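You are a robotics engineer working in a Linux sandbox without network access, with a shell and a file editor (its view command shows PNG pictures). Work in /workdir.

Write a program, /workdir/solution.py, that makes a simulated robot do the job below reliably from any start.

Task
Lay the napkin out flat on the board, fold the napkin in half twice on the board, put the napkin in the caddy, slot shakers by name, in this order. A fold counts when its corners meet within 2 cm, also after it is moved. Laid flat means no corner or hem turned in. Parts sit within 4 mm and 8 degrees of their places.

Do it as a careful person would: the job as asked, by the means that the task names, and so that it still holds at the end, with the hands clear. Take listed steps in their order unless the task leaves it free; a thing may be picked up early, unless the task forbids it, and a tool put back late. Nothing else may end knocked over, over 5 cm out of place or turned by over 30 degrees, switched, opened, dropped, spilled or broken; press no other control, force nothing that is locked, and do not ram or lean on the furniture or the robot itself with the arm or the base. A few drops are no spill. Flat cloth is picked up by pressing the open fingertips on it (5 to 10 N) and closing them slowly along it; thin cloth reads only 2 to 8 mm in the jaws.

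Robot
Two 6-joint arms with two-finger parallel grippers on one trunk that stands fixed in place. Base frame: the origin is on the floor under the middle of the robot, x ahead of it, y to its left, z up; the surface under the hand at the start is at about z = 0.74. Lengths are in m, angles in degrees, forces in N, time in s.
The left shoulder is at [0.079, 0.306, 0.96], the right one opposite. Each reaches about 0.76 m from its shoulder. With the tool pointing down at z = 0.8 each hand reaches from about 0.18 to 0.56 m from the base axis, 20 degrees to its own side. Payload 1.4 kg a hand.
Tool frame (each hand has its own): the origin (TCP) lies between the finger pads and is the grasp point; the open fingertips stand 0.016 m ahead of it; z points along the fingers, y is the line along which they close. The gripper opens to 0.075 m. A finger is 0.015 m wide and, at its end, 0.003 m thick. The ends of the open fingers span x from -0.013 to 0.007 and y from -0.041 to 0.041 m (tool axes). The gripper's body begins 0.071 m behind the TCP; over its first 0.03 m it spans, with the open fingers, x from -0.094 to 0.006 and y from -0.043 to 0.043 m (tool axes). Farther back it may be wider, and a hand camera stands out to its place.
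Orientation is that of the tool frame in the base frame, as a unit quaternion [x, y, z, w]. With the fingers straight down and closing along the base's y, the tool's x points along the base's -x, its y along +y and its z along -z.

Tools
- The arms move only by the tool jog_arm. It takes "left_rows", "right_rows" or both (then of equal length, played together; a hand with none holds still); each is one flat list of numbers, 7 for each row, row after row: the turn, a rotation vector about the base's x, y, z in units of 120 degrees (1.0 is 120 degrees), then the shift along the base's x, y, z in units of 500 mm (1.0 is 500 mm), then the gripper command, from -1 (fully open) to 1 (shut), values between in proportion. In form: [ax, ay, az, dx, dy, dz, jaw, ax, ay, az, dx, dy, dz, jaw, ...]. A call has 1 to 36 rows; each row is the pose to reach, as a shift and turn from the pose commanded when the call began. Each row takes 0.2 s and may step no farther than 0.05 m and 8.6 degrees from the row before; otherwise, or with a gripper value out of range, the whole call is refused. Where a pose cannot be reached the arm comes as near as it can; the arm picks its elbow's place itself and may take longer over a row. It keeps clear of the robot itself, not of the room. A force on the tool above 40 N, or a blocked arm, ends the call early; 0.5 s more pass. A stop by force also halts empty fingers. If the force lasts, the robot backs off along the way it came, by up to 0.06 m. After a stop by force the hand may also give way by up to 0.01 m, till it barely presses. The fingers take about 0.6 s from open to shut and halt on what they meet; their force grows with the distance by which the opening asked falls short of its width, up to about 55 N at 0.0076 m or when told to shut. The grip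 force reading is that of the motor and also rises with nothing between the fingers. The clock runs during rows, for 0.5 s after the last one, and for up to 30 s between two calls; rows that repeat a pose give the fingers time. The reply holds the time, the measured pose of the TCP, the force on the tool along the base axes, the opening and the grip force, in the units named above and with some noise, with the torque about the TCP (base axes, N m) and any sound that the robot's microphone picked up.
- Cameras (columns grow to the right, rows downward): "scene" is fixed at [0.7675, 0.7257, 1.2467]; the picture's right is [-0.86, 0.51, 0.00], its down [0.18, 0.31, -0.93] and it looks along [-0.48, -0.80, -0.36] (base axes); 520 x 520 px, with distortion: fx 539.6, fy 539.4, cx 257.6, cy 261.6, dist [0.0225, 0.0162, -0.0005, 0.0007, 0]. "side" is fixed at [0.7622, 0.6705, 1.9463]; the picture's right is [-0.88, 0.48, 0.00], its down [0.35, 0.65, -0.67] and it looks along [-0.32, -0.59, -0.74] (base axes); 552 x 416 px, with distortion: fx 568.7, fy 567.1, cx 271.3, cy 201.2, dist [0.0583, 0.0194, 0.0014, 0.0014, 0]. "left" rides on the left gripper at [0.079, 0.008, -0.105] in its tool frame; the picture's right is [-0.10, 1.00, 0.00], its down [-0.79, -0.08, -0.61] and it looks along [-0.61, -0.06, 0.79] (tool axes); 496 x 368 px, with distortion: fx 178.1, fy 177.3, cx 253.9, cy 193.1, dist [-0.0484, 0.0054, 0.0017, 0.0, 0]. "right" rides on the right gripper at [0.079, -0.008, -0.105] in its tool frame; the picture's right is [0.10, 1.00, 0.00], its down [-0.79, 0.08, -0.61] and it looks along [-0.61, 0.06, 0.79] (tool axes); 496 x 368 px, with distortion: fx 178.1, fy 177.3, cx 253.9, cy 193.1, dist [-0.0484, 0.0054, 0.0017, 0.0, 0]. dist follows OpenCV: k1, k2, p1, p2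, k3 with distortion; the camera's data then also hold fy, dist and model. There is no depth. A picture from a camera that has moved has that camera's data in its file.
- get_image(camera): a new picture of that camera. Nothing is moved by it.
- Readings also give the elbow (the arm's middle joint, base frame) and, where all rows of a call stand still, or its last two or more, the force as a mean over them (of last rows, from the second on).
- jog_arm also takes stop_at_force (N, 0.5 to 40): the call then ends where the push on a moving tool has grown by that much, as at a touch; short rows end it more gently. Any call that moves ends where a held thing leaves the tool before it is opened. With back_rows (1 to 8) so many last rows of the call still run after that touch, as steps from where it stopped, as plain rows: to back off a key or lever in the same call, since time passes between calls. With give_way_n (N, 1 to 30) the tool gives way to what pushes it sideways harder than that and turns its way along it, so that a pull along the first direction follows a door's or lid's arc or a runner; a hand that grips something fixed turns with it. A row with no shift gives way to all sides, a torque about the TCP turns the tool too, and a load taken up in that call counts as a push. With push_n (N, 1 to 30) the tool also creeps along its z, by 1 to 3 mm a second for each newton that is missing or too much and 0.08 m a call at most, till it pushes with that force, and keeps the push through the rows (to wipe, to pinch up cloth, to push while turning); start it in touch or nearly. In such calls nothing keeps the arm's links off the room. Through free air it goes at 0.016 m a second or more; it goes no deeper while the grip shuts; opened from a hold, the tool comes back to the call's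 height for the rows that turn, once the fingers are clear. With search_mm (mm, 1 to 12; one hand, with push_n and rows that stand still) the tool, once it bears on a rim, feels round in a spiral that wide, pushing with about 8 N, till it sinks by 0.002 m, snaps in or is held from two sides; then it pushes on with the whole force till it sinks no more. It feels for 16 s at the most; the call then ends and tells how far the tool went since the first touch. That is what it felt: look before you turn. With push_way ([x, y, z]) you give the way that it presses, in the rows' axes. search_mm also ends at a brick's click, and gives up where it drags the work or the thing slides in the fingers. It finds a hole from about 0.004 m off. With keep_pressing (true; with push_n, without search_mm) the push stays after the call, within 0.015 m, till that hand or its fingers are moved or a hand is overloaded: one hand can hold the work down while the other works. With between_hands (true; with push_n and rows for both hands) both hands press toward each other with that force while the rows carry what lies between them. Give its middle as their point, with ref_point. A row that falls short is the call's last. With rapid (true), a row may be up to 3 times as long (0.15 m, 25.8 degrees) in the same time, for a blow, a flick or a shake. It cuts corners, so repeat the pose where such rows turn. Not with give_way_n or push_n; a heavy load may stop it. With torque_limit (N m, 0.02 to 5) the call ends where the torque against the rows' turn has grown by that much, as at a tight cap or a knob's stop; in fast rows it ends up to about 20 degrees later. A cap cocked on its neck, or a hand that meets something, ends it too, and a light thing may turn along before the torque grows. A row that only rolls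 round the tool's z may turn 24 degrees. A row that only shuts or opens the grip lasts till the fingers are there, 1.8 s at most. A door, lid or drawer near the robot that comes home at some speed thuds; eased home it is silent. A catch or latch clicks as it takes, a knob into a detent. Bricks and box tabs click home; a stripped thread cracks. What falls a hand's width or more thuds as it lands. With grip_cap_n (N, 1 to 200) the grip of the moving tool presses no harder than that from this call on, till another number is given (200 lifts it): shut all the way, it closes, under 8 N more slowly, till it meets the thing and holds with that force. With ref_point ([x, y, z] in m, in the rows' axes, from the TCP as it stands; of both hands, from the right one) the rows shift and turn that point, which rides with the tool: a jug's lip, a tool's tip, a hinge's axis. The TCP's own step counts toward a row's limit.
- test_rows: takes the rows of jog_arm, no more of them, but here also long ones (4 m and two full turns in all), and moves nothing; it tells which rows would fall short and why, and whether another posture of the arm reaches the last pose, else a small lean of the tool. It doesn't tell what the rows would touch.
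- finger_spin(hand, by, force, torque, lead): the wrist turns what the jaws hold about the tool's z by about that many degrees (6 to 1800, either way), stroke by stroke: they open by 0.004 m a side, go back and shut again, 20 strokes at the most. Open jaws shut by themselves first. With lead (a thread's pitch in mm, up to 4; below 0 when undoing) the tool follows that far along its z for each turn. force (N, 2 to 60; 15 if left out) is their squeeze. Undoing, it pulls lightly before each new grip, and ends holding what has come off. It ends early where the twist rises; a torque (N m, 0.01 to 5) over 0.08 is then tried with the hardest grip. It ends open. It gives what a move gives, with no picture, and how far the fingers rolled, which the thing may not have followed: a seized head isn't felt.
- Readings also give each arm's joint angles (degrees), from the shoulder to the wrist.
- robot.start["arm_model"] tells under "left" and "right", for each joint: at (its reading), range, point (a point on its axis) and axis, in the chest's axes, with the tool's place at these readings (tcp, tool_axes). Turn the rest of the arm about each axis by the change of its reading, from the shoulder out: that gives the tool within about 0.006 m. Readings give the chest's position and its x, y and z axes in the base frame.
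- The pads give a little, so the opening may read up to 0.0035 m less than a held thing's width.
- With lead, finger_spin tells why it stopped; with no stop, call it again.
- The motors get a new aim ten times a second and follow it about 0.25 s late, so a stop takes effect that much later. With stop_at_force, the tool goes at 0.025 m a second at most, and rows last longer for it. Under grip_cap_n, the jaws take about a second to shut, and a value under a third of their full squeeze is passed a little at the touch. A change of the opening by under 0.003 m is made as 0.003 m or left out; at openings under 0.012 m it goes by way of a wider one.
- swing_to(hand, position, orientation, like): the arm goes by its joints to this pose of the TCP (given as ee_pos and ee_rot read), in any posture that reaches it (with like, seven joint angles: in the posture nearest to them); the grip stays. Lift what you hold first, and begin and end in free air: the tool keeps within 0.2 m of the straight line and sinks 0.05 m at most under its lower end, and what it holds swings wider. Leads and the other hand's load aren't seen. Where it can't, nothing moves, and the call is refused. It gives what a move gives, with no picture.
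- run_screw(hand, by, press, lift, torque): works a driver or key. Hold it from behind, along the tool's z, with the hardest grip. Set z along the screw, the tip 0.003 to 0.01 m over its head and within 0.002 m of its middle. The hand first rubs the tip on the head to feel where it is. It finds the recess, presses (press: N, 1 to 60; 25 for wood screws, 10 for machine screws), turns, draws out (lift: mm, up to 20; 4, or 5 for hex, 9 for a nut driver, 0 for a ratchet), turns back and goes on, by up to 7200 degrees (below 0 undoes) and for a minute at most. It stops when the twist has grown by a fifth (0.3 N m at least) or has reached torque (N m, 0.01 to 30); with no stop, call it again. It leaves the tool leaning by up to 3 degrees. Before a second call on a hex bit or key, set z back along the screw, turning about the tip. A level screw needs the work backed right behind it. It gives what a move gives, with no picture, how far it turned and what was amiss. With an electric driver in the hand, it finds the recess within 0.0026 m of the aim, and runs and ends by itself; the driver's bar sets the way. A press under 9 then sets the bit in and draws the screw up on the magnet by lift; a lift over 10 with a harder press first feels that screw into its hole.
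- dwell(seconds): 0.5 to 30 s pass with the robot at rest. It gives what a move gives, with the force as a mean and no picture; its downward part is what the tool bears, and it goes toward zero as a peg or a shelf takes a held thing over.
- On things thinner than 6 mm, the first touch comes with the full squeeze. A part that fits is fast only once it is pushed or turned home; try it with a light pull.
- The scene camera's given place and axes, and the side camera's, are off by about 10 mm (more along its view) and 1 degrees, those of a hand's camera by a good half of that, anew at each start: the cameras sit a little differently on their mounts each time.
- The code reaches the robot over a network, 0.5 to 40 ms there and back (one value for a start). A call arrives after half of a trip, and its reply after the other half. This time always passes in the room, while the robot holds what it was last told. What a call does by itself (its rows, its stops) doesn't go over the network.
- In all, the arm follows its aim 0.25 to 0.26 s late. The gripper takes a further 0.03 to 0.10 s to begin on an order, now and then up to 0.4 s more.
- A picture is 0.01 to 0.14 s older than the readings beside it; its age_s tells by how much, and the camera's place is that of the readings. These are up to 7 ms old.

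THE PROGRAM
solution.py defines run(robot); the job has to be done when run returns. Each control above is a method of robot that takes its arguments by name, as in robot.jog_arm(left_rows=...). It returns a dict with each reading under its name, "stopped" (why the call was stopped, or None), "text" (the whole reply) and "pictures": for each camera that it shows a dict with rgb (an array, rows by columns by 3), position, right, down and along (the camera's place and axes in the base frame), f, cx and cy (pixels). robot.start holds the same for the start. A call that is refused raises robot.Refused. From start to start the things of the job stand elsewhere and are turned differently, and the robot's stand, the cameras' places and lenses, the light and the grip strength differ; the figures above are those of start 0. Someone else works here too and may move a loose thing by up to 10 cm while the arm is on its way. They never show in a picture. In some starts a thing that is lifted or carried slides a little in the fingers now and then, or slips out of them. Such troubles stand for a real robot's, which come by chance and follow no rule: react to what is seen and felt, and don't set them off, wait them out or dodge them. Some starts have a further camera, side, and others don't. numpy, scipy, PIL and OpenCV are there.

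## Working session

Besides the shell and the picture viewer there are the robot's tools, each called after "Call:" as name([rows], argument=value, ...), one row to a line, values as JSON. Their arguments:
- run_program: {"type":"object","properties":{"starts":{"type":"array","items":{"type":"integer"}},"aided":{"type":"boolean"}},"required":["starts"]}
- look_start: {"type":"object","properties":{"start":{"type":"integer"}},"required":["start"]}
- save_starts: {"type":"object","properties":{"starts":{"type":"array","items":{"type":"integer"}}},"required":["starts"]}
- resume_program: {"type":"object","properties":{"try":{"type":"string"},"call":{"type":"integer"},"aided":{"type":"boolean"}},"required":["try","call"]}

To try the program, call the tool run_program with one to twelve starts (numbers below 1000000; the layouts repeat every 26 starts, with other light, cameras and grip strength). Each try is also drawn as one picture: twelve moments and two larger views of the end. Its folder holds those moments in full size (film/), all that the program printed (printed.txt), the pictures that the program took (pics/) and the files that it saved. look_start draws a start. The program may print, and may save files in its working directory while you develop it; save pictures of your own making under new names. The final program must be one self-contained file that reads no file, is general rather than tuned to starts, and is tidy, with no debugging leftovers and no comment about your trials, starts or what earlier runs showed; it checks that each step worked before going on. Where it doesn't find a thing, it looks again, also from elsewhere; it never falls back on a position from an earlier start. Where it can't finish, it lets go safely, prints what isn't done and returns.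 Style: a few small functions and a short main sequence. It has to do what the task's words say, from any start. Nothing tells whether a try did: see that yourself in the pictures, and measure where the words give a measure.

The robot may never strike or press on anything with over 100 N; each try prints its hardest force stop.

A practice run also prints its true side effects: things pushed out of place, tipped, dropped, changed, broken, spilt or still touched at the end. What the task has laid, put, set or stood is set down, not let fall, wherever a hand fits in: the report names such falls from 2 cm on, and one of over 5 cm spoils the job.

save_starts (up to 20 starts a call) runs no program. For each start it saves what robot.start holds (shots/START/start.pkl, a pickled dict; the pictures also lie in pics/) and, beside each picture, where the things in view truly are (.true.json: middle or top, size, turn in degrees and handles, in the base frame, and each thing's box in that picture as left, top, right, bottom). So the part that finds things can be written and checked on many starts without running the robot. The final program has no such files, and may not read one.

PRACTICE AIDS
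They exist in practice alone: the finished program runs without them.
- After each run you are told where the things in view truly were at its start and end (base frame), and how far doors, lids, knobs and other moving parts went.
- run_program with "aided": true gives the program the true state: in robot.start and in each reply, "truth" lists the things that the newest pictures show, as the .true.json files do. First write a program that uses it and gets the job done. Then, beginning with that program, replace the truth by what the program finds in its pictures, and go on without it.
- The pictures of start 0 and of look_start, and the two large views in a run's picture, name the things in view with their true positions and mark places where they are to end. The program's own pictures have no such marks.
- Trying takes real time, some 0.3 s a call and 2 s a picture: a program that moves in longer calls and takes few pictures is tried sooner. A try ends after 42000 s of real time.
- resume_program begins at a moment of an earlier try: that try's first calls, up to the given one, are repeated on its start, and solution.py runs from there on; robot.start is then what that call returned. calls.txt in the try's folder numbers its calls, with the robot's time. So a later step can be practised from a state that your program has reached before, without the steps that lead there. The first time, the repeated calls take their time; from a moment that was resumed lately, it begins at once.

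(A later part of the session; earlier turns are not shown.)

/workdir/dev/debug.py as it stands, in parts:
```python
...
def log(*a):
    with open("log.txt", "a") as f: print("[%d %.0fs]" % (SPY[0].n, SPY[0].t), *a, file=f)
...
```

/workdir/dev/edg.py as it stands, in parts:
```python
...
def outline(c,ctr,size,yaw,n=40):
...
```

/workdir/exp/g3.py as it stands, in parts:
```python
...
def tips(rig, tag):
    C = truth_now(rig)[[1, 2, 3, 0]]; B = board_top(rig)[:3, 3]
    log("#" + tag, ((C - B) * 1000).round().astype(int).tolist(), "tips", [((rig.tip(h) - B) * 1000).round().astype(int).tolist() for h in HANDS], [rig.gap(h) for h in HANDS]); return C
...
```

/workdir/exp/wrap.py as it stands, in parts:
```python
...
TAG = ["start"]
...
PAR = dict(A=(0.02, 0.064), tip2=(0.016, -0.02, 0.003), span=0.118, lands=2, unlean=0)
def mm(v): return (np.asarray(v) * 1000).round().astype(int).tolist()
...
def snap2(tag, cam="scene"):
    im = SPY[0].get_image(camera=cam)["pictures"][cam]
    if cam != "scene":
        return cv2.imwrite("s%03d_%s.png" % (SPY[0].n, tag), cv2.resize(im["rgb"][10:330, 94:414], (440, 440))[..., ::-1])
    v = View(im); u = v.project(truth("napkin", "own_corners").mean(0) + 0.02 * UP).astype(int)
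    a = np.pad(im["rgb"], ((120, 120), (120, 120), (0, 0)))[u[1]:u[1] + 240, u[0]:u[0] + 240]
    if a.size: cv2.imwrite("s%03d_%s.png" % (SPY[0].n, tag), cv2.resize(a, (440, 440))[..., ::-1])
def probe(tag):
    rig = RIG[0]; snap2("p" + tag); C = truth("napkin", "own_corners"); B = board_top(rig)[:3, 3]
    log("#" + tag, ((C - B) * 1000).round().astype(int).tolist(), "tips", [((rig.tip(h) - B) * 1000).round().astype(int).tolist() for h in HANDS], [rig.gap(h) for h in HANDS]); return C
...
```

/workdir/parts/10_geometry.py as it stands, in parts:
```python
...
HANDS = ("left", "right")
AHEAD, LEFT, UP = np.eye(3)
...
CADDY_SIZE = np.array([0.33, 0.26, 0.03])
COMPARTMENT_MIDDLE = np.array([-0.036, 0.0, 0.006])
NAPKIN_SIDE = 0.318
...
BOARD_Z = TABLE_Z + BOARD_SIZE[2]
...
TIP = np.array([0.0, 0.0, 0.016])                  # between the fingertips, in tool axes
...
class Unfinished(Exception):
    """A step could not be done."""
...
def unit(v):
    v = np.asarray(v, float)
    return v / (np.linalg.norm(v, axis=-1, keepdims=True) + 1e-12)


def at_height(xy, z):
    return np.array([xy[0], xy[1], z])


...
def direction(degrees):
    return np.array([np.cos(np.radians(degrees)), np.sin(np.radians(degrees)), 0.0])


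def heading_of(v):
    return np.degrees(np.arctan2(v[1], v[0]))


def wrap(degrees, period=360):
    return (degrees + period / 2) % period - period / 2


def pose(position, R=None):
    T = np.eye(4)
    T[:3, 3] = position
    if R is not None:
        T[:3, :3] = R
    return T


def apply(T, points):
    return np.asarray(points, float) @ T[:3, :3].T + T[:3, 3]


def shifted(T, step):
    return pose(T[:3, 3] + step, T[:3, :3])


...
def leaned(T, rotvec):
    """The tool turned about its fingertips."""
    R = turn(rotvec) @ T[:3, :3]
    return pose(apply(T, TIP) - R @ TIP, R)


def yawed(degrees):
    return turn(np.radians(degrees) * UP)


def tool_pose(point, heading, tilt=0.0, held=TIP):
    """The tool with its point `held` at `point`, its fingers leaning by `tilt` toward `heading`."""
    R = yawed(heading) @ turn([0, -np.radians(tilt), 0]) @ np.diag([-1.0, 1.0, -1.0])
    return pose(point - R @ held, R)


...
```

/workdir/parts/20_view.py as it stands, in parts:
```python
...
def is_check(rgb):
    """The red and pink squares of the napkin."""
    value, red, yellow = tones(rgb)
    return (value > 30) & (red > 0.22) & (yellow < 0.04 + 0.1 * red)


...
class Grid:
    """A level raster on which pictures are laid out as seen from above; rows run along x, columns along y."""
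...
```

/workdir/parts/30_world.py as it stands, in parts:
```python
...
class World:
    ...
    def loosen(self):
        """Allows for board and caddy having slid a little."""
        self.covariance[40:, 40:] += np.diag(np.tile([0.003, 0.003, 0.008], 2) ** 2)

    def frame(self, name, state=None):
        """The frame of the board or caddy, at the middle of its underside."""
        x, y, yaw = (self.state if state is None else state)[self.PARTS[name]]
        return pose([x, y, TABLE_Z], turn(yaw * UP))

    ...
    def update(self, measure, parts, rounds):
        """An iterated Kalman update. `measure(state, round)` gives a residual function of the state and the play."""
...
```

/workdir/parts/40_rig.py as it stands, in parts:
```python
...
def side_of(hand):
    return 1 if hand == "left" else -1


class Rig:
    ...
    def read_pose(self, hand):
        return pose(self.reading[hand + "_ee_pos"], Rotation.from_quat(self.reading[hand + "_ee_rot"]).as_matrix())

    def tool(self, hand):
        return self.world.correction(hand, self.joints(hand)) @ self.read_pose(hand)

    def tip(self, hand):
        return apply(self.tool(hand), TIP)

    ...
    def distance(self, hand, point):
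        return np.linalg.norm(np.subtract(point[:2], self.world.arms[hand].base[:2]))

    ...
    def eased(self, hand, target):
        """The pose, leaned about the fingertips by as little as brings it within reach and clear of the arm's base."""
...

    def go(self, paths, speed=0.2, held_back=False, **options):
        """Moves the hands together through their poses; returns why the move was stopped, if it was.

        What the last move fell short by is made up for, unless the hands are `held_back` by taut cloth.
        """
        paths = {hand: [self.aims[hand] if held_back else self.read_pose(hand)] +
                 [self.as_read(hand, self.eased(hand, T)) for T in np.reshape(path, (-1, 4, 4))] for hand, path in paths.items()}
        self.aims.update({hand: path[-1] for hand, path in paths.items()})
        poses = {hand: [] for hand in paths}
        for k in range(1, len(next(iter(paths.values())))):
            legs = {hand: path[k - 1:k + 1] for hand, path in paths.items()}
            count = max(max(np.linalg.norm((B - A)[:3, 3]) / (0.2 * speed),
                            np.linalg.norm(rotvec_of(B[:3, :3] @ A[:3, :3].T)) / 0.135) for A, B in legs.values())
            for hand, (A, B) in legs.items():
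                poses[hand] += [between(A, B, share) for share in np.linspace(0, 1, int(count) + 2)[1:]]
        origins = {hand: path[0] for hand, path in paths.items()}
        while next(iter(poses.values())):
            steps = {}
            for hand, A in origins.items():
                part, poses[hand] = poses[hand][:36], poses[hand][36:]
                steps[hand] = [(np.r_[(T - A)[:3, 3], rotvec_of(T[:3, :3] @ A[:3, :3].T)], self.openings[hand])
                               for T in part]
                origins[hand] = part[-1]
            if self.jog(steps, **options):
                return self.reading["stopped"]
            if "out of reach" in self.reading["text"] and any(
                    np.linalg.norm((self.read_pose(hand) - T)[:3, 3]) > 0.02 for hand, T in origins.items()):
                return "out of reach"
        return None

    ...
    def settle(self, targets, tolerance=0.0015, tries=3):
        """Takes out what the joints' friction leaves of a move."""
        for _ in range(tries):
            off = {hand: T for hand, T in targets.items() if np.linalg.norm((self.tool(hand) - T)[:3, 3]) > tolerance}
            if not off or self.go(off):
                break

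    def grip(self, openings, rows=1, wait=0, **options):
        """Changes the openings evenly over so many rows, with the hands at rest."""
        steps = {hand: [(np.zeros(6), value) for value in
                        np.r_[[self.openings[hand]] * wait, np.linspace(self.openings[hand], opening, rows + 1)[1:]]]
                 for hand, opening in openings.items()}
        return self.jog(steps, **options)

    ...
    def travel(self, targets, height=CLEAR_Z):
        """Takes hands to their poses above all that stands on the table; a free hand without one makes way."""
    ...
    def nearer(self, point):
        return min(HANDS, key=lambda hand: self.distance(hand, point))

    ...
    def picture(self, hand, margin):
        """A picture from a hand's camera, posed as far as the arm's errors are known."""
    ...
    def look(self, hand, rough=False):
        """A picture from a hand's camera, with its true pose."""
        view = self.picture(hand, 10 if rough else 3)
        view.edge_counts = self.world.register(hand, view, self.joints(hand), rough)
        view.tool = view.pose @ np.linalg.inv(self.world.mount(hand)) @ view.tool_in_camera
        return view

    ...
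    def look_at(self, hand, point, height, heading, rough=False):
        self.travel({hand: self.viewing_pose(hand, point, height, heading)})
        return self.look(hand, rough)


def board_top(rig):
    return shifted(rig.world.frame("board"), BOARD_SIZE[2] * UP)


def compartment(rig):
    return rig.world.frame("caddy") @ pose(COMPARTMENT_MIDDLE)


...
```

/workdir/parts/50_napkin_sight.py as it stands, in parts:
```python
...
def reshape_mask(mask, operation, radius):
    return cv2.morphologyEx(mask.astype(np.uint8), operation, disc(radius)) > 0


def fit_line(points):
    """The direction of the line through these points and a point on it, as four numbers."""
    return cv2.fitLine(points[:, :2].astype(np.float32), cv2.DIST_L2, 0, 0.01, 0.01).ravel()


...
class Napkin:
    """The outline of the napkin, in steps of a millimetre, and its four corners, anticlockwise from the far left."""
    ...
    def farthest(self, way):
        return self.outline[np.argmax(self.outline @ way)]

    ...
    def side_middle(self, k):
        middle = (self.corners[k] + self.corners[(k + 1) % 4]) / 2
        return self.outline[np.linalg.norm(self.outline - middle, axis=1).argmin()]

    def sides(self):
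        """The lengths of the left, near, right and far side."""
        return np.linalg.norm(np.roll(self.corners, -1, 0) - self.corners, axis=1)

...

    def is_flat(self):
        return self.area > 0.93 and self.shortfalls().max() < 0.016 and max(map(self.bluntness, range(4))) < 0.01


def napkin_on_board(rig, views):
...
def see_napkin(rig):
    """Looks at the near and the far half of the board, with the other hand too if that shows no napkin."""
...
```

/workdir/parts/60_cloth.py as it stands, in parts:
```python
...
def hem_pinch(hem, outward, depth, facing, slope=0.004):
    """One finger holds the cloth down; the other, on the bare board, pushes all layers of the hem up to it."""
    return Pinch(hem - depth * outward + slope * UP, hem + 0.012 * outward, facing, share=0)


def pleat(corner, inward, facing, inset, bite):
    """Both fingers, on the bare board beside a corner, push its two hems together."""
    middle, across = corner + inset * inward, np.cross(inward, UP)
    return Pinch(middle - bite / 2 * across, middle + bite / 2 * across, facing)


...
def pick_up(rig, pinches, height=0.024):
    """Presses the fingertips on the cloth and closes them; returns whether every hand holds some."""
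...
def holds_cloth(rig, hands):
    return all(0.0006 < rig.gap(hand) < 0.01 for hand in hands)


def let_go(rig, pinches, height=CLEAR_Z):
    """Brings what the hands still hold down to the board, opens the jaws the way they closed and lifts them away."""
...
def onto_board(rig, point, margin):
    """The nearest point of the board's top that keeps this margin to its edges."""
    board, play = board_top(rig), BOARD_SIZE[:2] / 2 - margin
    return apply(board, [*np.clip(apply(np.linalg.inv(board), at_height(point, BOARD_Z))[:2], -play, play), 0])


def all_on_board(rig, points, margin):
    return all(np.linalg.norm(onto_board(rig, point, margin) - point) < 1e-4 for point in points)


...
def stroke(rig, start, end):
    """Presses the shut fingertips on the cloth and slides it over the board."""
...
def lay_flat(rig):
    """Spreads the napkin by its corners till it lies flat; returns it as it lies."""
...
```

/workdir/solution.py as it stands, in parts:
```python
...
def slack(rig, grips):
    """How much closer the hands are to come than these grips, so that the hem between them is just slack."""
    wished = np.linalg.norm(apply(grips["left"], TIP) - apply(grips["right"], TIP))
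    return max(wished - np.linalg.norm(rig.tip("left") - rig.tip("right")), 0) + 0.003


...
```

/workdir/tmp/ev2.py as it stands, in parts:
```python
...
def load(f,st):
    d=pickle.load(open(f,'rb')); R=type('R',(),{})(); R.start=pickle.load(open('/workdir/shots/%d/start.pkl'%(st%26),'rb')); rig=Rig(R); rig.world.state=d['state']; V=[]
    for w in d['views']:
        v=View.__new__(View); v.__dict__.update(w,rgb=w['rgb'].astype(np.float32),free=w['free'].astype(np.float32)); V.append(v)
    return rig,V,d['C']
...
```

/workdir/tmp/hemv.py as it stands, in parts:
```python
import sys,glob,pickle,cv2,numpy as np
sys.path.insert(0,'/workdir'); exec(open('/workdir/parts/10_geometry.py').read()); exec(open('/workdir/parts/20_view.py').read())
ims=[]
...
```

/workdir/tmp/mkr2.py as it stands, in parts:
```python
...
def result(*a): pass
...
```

View /workdir/tmp/m.png

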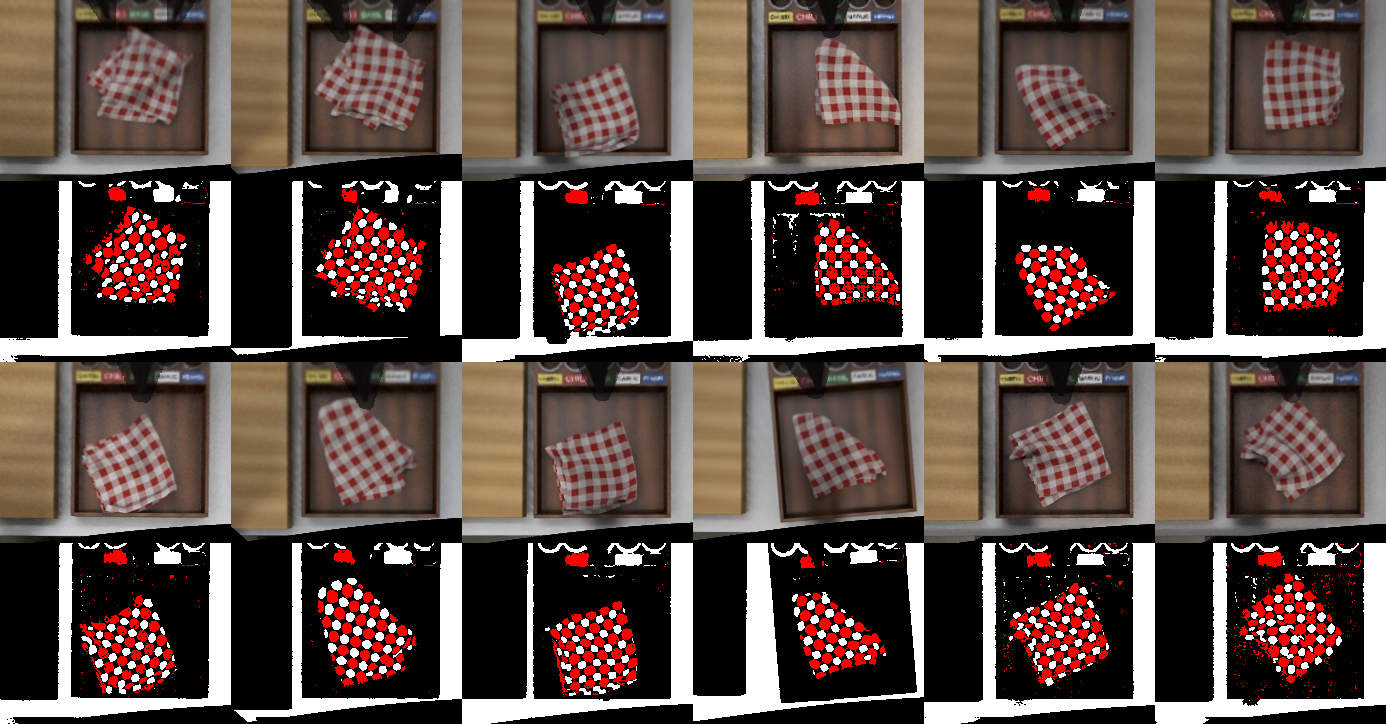

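```bash
cd /workdir; rm -rf parts_old115; cp -r parts parts_old115; cat > parts/62_folds.py <<'E'


# ---------------------------------------------------------------- folding

HEM_X = 0.255                                      # a hem nearer to the robot than this is hard to pinch
# The way of the held hem, ahead and up from where it is to end: the cloth hangs free, then its lower half is laid down.
HANGING = np.array([-0.09, 0, 0.335])
LANDING = np.array([[-0.065, 0, 0.3], [0.005, 0, 0.255], [0.07, 0, 0.195], [0.145, 0, 0.125]])
TURNED_BACK = np.array([0.1, 0, 0.1])
LOWERING = np.array([[[0.07, 0, 0.082], [0.038, 0, 0.058]], [[0.015, 0, 0.03], [0, 0, 0.012]]])
FLIP_HEIGHT = 0.115
FLIP_REACH = 0.66                                  # how far from its base a leaning hand can still hold a corner


def push_away(rig, napkin):
    """Slides the flat napkin till both hands have room at its near hem; returns it as it lies."""
    for _ in range(3):
        short = HEM_X - napkin.corners[1:3, 0].min()
        if short < 0.01:
            break
        start = onto_board(rig, napkin.side_middle(3) - 0.07 * AHEAD, short + 0.03)
        stroke(rig, start, start + (short + 0.01) * AHEAD)
        napkin = see_napkin(rig)
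    return napkin


def hem_frame(left, right):
    """The frame at the middle of a near hem, from its corners."""
    return pose((left + right) / 2, yawed(heading_of(left - right) - 90))


def grips_at(rig, frame, tips):
    """The hands as they are turned now, in the axes of this frame, with their fingertips at these points of it."""
    turns = {hand: frame[:3, :3].T @ rig.tool(hand)[:3, :3] for hand in tips}
    return {hand: pose(tips[hand] - R @ TIP, R) for hand, R in turns.items()}


def move_hem(rig, stations, speed, taut=None):
    """Takes the held hem through its stations, each a frame and the two hands' poses in it."""
    stopped = rig.go({hand: [frame @ grips[hand] for frame, grips in stations] for hand in HANDS}, speed, taut)
    if stopped or not holds_cloth(rig, HANDS):
        raise Unfinished("the napkin was lost while it was being folded")


def lower_half(rig, hands):
    """That part of the held napkin which lies on the board."""
    below = napkin_on_board(rig, [rig.look(hand) for hand in hands])
    if below is None:
        raise Unfinished("the lower half of the napkin is not to be seen")
    return below


def lower_hem(rig):
    below = lower_half(rig, HANDS)
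    return hem_frame(below.farthest(direction(135)), below.farthest(direction(-135)))


def drape(rig, grips):
    """Lets the held napkin hang and lays its lower half well on the board; returns the frame of that half's hem."""
    middle = board_top(rig)[:3, 3]
    wished = at_height([max(middle[0] - 0.129, 0.345), middle[1]], BOARD_Z)
    place, way_up = wished.copy(), []
    for _ in range(3):
        move_hem(rig, [(pose(place + step), grips) for step in (*way_up, HANGING, *LANDING, TURNED_BACK)], 0.1, LEFT)
        hem = lower_hem(rig)
        astray = hem[1, 3] - wished[1]
        log("astray", round(astray * 1000))
        if abs(astray) < 0.028:
            break
        place[1], way_up = place[1] - astray, [np.array([0.08, 0, 0.17]), np.array([0.01, 0, 0.26])]
    return hem


def eased_grips(rig, grips):
    """The grips moved toward each other till the hem between them is just slack."""
    wished = np.linalg.norm(apply(grips["left"], TIP) - apply(grips["right"], TIP))
    closer = max(wished - np.linalg.norm(rig.tip("left") - rig.tip("right")), 0) + 0.003
    log("slack1", round(closer * 1000))
    return {hand: shifted(T, -side_of(hand) * closer / 2 * LEFT) for hand, T in grips.items()}


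def first_fold(rig, napkin, depth):
    """Lifts the flat napkin by its near corners and lays it down doubled; returns whether it was picked up."""
    left, right = napkin.corners[1:3]
    hem = hem_frame(left, right)
    # The weave gives differently at the two corners: the left is pushed in along its diagonal, the right pleated.
    pinches = {"left": hem_pinch(left, hem[:3, :3] @ direction(135), depth, 45, 0),
               "right": pleat(right, hem[:3, :3] @ direction(45), 45, 0.012, 0.045)}
    try:
        if not pick_up(rig, pinches):
            return False
        grips = grips_at(rig, hem, {"left": [0.66 * depth, 0.161 - 0.7 * depth, 0], "right": [0.0045, -0.148, 0]})
        move_hem(rig, [(hem @ pose([0.04, 0, 0.17]), grips)], 0.1)
        hem = drape(rig, grips)
        grips = eased_grips(rig, grips)
        move_hem(rig, [(hem @ pose(step), grips) for step in LOWERING[0]], 0.06, LEFT)
        hem = lower_hem(rig)
        move_hem(rig, [(hem @ pose(step), grips) for step in LOWERING[1]], 0.06)
        rig.settle({hand: hem @ pose(LOWERING[1, 1]) @ T for hand, T in grips.items()}, 0.002, tries=1); probe("placed")
    finally:
        let_go(rig, pinches)
    return True


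def fold_once(rig):
    """Lays the napkin flat and folds it in half, open toward the robot; returns it as it lies."""
    for depth in (0.027, 0.033, 0.027, 0.036, 0.03, 0.036):
        if first_fold(rig, push_away(rig, lay_flat(rig)), depth):
            TAG[0] = "strip"; strip = see_napkin(rig); result(rig, "strip")
            if strip.measures(NAPKIN_SIDE / 2, NAPKIN_SIDE):
                return strip
    raise Unfinished("the napkin is not folded in half")


def centre_strip(rig, strip):
    """Slides the doubled napkin till there is bare board around its corners; returns it as it lies."""
    for _ in range(3):
        steps = np.array([onto_board(rig, corner, 0.022) - corner for corner in strip.corners])
        step = steps.max(0) + steps.min(0)
        if np.linalg.norm(step) < 0.008:
            break
        start = strip.middle + unit(step) * [0.045, 0.11, 0]
        stroke(rig, start, start + step + 0.005 * unit(step))
        strip = see_napkin(rig)
    return strip


class Flip:
    """Turning one end of the doubled napkin over onto the other like a page; `side` is 1 to the left, -1 to the right."""

    def __init__(self, rig, strip):
        self.rig, self.pinches = rig, {}
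        self.side = PAR.get("side") or (-1 if rig.distance("right", strip.corners[1]) < 0.69 else 1); log("side", self.side)
        self.near, self.far = HANDS[::self.side]
        self.corners = strip.corners[[1, 0] if self.side < 0 else [2, 3]]
        self.yaw = hem_frame(strip.corners[:2].mean(0), strip.corners[2:].mean(0))[:3, :3]

    def step(self, ahead, along, up):
        return np.array([ahead, self.side * along, up])

    def grips(self, far_tip, near_turn=1.0, far_turn=1.0, lean=32):
        """The hands about the near one's fingertips; they turn so that the held corners end up pointing outward."""
        inward = direction(-self.side * (45 if lean > 32 else 25))
        near = leaned(tool_pose(np.zeros(3), self.side * (90 * near_turn - 45)), np.radians(lean) * np.cross(inward, UP))
        return {self.near: near, self.far: tool_pose(self.step(*far_tip), self.side * (45 - 75 * far_turn))}

    def take_open_corner(self):
        outward = self.yaw @ unit(self.step(-1, -1, 0))
        self.pinches[self.near] = hem_pinch(self.corners[0], outward, PAR["d"], -45 * self.side, 0.002)
        return pick_up(self.rig, self.pinches, 0.012)

    def take_closed_corner(self):
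        """Leans the near hand out of the way and takes the other corner; returns whether it is held."""
        rig, hand, outward = self.rig, self.far, self.yaw @ unit(self.step(1, -1, 0))
        held = pose(at_height(rig.tip(self.near), BOARD_Z + 0.012), self.yaw)
        rig.go({self.near: held @ self.grips(np.zeros(3), 0)[self.near]}, 0.1)
        for depth in (0.027, 0.031, 0.035):
            rig.travel({hand: shifted(hem_pinch(self.corners[1], outward, depth, 45 * self.side).pose(rig, hand), 0.07 * UP)})
            seen = napkin_on_board(rig, [rig.look(hand)])
            if seen and np.linalg.norm(seen.farthest(outward) - self.corners[1]) < 0.045:
                self.corners[1] = seen.farthest(outward)
            pinch = {hand: hem_pinch(self.corners[1], outward, depth, 45 * self.side, 0.002)}
            if pick_up(rig, pinch, 0.012):
                self.pinches.update(pinch)
                return True
            let_go(rig, pinch)
        return False

    def pull(self, start):
        """How far the cloth has to be drawn back for the far hand to reach the end of the flip."""
        def overreach(pull):
            end = apply(start, pull + self.step(PAR["span"], 0.215, 0))
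            return max(self.rig.distance(self.far, end) - FLIP_REACH, 0) + 0.1 * np.linalg.norm(pull)

        pulls = [self.step(-x, -y, 0) for x in np.arange(0, 0.051, 0.01) for y in np.arange(0, 0.121, 0.01)]
        return min((pull for pull in pulls if not pull.any() or apply(start, pull)[0] > 0.31 and all_on_board(
            self.rig, [apply(start, pull + self.step(-0.055, 0.07, 0))], 0.005)), key=overreach)

    def lift(self):
        """Lifts the held end till it has just tipped toward the other one."""
        start = pose(at_height(self.rig.tip(self.near), BOARD_Z), self.yaw)
        lead = self.side * apply(np.linalg.inv(start), self.rig.tip(self.far))[1]
        far_tip, pull = (PAR["span"], np.clip(lead - PAR["lag"], -0.03, 0), 0.005), self.pull(start); log("span", mm(apply(np.linalg.inv(start), self.rig.tip(self.far))), "pull", mm(pull))
        move_hem(self.rig, [(start @ pose(0.07 * UP), self.grips(far_tip, 0.4, 0)),
                            (start @ pose(pull + FLIP_HEIGHT * UP), self.grips(far_tip, 1, 0)),
                            (start @ pose(pull + self.step(0, 0.06, FLIP_HEIGHT)), self.grips(far_tip, 1, 0.3))], 0.1)

    def lower_end(self):
        """The frame at the open corner of the end that lies on the board."""
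        below = lower_half(self.rig, [self.near])
        corner, closed = (below.farthest(self.yaw @ self.step(x, 1, 0)) for x in (-1, 1))
        hem = below.outline[np.abs(np.linalg.norm(below.outline - corner, axis=1) - 0.06) < 0.04]
        hem = hem[np.abs((hem - corner) @ unit(closed - corner)) < 0.02]
        yaws = [heading_of(closed - corner)] + ([heading_of(fit_line(hem)) + 90] if len(hem) > 30 else []); log("end yaws", np.round(wrap(np.array(yaws), 180)))
        return pose(corner, yawed(np.clip(np.mean(wrap(np.array(yaws), 180)), -20, 20)))

    def lay_over(self):
        """Carries the held end over to the other one; returns the frame in which the near hand is to end."""
        def stations(steps):
            return [(end @ pose(self.step(PAR["aim"][0], PAR["aim"][1] - short, z)), self.grips((PAR["span"], 0, 0), 1, share))
                    for short, z, share in steps]

        end = self.lower_end()
        move_hem(self.rig, stations([(0.12, FLIP_HEIGHT, 0.7), (0.075, 0.097, 1), (0.04, 0.065, 1)]), 0.1, end[:3, 0]); probe("mid")
        corner = lower_half(self.rig, [self.near]).farthest(end[:3, :3] @ self.step(-1, 1, 0)); log("lower", mm(end[:3, 3] - board_top(self.rig)[:3, 3]), mm(corner - end[:3, 3]))
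        if np.linalg.norm(corner - end[:3, 3]) < 0.03:
            end[:3, 3] = corner
        move_hem(self.rig, stations([(0.015, 0.04, 1), (0, 0.022, 1)]), 0.07, end[:3, 0]); probe("low")
        return end @ pose(self.step(*PAR["aim"], 0.018))

    def release(self, end):
        """The far hand brushes its corner out and leaves; the near one opens leaning and draws back along its fingers."""
        rig, near, far = self.rig, self.near, self.far
        rig.grip({far: 0.03}, rows=4)
        rig.busy.remove(far)
        brushed = shifted(rig.tool(far), end[:3, :3] @ self.step(0, PAR["brush"], 0) + (BOARD_Z + 0.022 - rig.tip(far)[2]) * UP)
        rig.go({far: [brushed, shifted(brushed, 0.05 * UP), shifted(brushed, self.step(0.02, -0.12, 0.11))]}, 0.12); probe("freeE")
        down = rig.eased(near, end @ self.grips(np.zeros(3), lean=45)[near])
        rig.go({near: down}, 0.05)
        rig.settle({near: down}, tries=2); probe("downA"); snap2("downA", near)
        rig.grip({near: 0.03}, rows=4); probe("opened")
        rig.go({near: shifted(down, -0.05 * down[:3, 2])}, 0.08)


def second_fold(rig, strip):
    """Folds the doubled napkin over; returns whether it was picked up."""
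    flip = Flip(rig, strip)
    try:
        if not flip.take_open_corner() or not flip.take_closed_corner():
            return False
        probe("heldE")
        flip.lift(); probe("top2"); snap2("top2", flip.near)
        flip.release(flip.lay_over())
    finally:
        let_go(rig, flip.pinches)
    return True


def fold_again(rig, strip):
    """Folds the doubled napkin in half once more; returns it as it lies."""
    for _ in range(4):
        folded = second_fold(rig, centre_strip(rig, strip))
        TAG[0] = "square" if folded else "again"; strip = see_napkin(rig); result(rig, TAG[0])
        if strip.measures(NAPKIN_SIDE / 2, NAPKIN_SIDE / 2):
            return strip
        if folded:
            break
    raise Unfinished("the napkin is not folded twice")


# ---------------------------------------------------------------- putting the napkin away

def in_compartment(rig, points, margin):
    local = apply(np.linalg.inv(compartment(rig)), points)
    return (np.abs(local[..., :2]) < COMPARTMENT_SIZE / 2 - margin).all()


def draw_into_caddy(rig, napkin):
    """Takes the folded napkin by its near right corner and draws it low over the rim into the caddy."""
    inside, outward = compartment(rig), direction(napkin.yaw - 135)
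    corner = napkin.farthest(outward)
    hand = min(HANDS, key=lambda hand: max(rig.distance(hand, corner), rig.distance(hand, inside[:3, 3])))
    pinches = {hand: hem_pinch(corner, outward, 0.042, -45, 0.002)}
    try:
        if pick_up(rig, pinches, 0.022):
            probe("heldC")
            heading = pinches[hand].heading
            rig.go({hand: [tool_pose(at_height(rig.tip(hand), 0.795), heading),
                           tool_pose(apply(inside, [0.03, 0.15, 0.06]), -20), tool_pose(apply(inside, [0.025, 0.04, 0.06]), -20),
                           tool_pose(apply(inside, [-0.025, -0.03, 0.04]), -40),
                           tool_pose(apply(inside, [-0.048, -0.055, 0.015]), heading)]}, 0.08); probe("carried")
    finally:
        let_go(rig, pinches)


def put_in_caddy(rig, napkin):
    for _ in range(4):
        if in_compartment(rig, napkin.middle, 0.03):
            start = at_height(napkin.middle, BOARD_Z)
            stroke(rig, start, at_height(compartment(rig)[:3, 3], BOARD_Z))
        else:
            draw_into_caddy(rig, napkin)
        napkin = see_napkin_at_caddy(rig); result(rig, "caddy")
        if in_compartment(rig, napkin.outline, -0.003):
            return
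    raise Unfinished("the napkin is not in the caddy")
E
python3 - <<'E'
import re
def sub(f,a,b):
    s=open(f).read(); assert s.count(a)==1,(f,a,s.count(a)); open(f,'w').write(s.replace(a,b))
sub('/workdir/parts/10_geometry.py','COMPARTMENT_MIDDLE =','COMPARTMENT_SIZE = np.array([0.246, 0.243])\nCOMPARTMENT_MIDDLE =')
sub('/workdir/parts/40_rig.py','''    def go(self, paths, speed=0.2, held_back=False, **options):
        """Moves the hands together through their poses; returns why the move was stopped, if it was.

        What the last move fell short by is made up for, unless the hands are `held_back` by taut cloth.
        """
        paths = {hand: [self.aims[hand] if held_back else self.read_pose(hand)] +
''','''    def outset(self, hand, taut):
        """The pose from which a move is reckoned: it makes up for what the last one fell short by, but not along taut cloth."""
        T = self.read_pose(hand)
        return T if taut is None else shifted(T, taut * (taut @ (self.aims[hand] - T)[:3, 3]))

    def go(self, paths, speed=0.2, taut=None, **options):
        """Moves the hands together through their poses; returns why the move was stopped, if it was."""
        paths = {hand: [self.outset(hand, taut)] +
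''')
sub('/workdir/parts/50_napkin_sight.py','''    def is_flat(self):''','''    def measures(self, length, width):
        """Whether the outline is about that of a rectangle of this length along x and this width."""
        return np.abs(self.sides() - np.tile([length, width], 2)).max() < 0.04 and \\
            abs(self.area - length * width / NAPKIN_SIDE ** 2) < 0.06

    def is_flat(self):''')
open('/workdir/parts/50_napkin_sight.py','a').write('''

def see_napkin_at_caddy(rig):
    """Finds the folded napkin by its red squares, in the caddy or on the way there."""
    rig.world.loosen()
    middle = compartment(rig)[:3, 3]
    grid, checks = Grid(middle + 0.2 * LEFT, (0.5, 0.8), 0.001), False
    hand = rig.nearer(middle)
    rig.openings[hand] = 0.0
    for y in (0, 0.25):
        rgb, seen = grid.picture(rig.look_at(hand, middle + y * LEFT, 0.97, 0), BOARD_Z)
        local = apply(np.linalg.inv(compartment(rig)), np.dstack([grid.xy, np.zeros(grid.shape)]))
        labels = (local[..., 0] > COMPARTMENT_SIZE[0] / 2 - 0.005) & (np.abs(local[..., 1]) < CADDY_SIZE[1] / 2)
        checks = checks | reshape_mask(is_check(rgb) & seen & ~labels, cv2.MORPH_OPEN, 3)
        mask = reshape_mask(checks, cv2.MORPH_CLOSE, 16)
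        if mask.sum() > 14000:
            return Napkin(mask, grid, BOARD_Z)
    raise Unfinished("the folded napkin is not to be seen")
''')
E
grep -n held_back parts/*.py
```

```text
(no output)
```

```bash
cd /workdir; for s in 3044 3122 2430; do python3 - $s <<'E'
import pickle,sys,re
s=sys.argv[1]; L=open('runs/115_start%s/log.txt'%s).read().split('\n'); n=[int(l[1:].split()[0]) for l in L if '#top2' in l][0]
C=pickle.load(open('runs/115_start%s/calls.pkl'%s,'rb'))
for name,kw,r in C[n-3:n-1]:
    if name=='jog_arm': print(s,len(kw.get('left_rows',[]))//7,re.sub(r'\s+',' ',r['text'])[:700]); print()
E
done
```

```text
3044 16 t: 178.4 left_ee_pos: [0.4126, -0.0994, 0.8248] left_ee_rot: [0.117, 0.952, -0.067, 0.275] left_contact_force: [3.1, -2.5, 0.7] left_torque: [0.04, 0.02, -0.01] left_finger_gap: 0.0022 left_finger_force: 8.3 left_joint angles: [51.0, 46.5, 0.0, 77.9, 26.4, 105.9, 32.8] left_elbow: [0.193, 0.136, 1.1421] left hand out of reach, approached as far as the arm can: row 4 (row 4: the arm would meet the other arm; short by 0.011 m and 6.0 degrees) right_ee_pos: [0.5267, -0.0828, 0.8312] right_ee_rot: [-0.411, 0.905, 0.042, 0.102] right_contact_force: [-0.7, -1.4, -0.2] right_torque: [0.06, -0.04, -0.01] right_finger_gap: 0.0024 right_finger_force: 15.5 right_joint angles: [25.4, 61.9, 0.0, 43.8, 62

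3122 15 t: 172.4 left_ee_pos: [0.3671, -0.0821, 0.8244] left_ee_rot: [0.79, 0.542, 0.129, 0.257] left_contact_force: [2.0, -3.2, -2.5] left_torque: [-0.03, -0.05, -0.08] left_finger_gap: 0.0015 left_finger_force: 50.4 left_joint angles: [60.9, 38.4, 0.0, 97.8, 14.6, 106.9, -54.6] left_elbow: [0.1489, 0.1389, 1.167] left hand out of reach, approached as far as the arm can: row 4 (row 4: the arm would meet the other arm; short by 0.01 m and 6.0 degrees) right_ee_pos: [0.4933, -0.0673, 0.8283] right_ee_rot: [-0.358, 0.931, 0.042, 0.053] right_contact_force: [-2.2, -0.9, -1.4] right_torque: [0.04, -0.02, -0.02] right_finger_gap: 0.0025 right_finger_force: 27.2 right_joint angles: [28.1, 62.6, 0.0, 43.3,

2430 14 t: 230.1 left_ee_pos: [0.4961, -0.0435, 0.8162] left_ee_rot: [0.405, 0.897, -0.035, 0.174] left_contact_force: [-5.6, 5.4, -2.0] left_torque: [-0.07, -0.02, -0.07] left_finger_gap: 0.0018 left_finger_force: 34.5 left_joint angles: [39.4, 65.4, 0.0, 41.5, 52.7, 91.3, -9.5] left_elbow: [0.261, 0.1349, 1.0701] right_ee_pos: [0.385, -0.0786, 0.8311] right_ee_rot: [-0.009, 0.968, 0.105, 0.229] right_contact_force: [0.9, -0.4, -1.0] right_torque: [-0.03, -0.04, -0.01] right_finger_gap: 0.0018 right_finger_force: 52.6 right_joint angles: [32.5, 19.0, 0.0, 121.0, 11.1, 93.5, 30.5] right_elbow: [0.149, -0.243, 1.21] right hand out of reach, approached as far as the arm can: row 4 (row 4: the arm woul
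```

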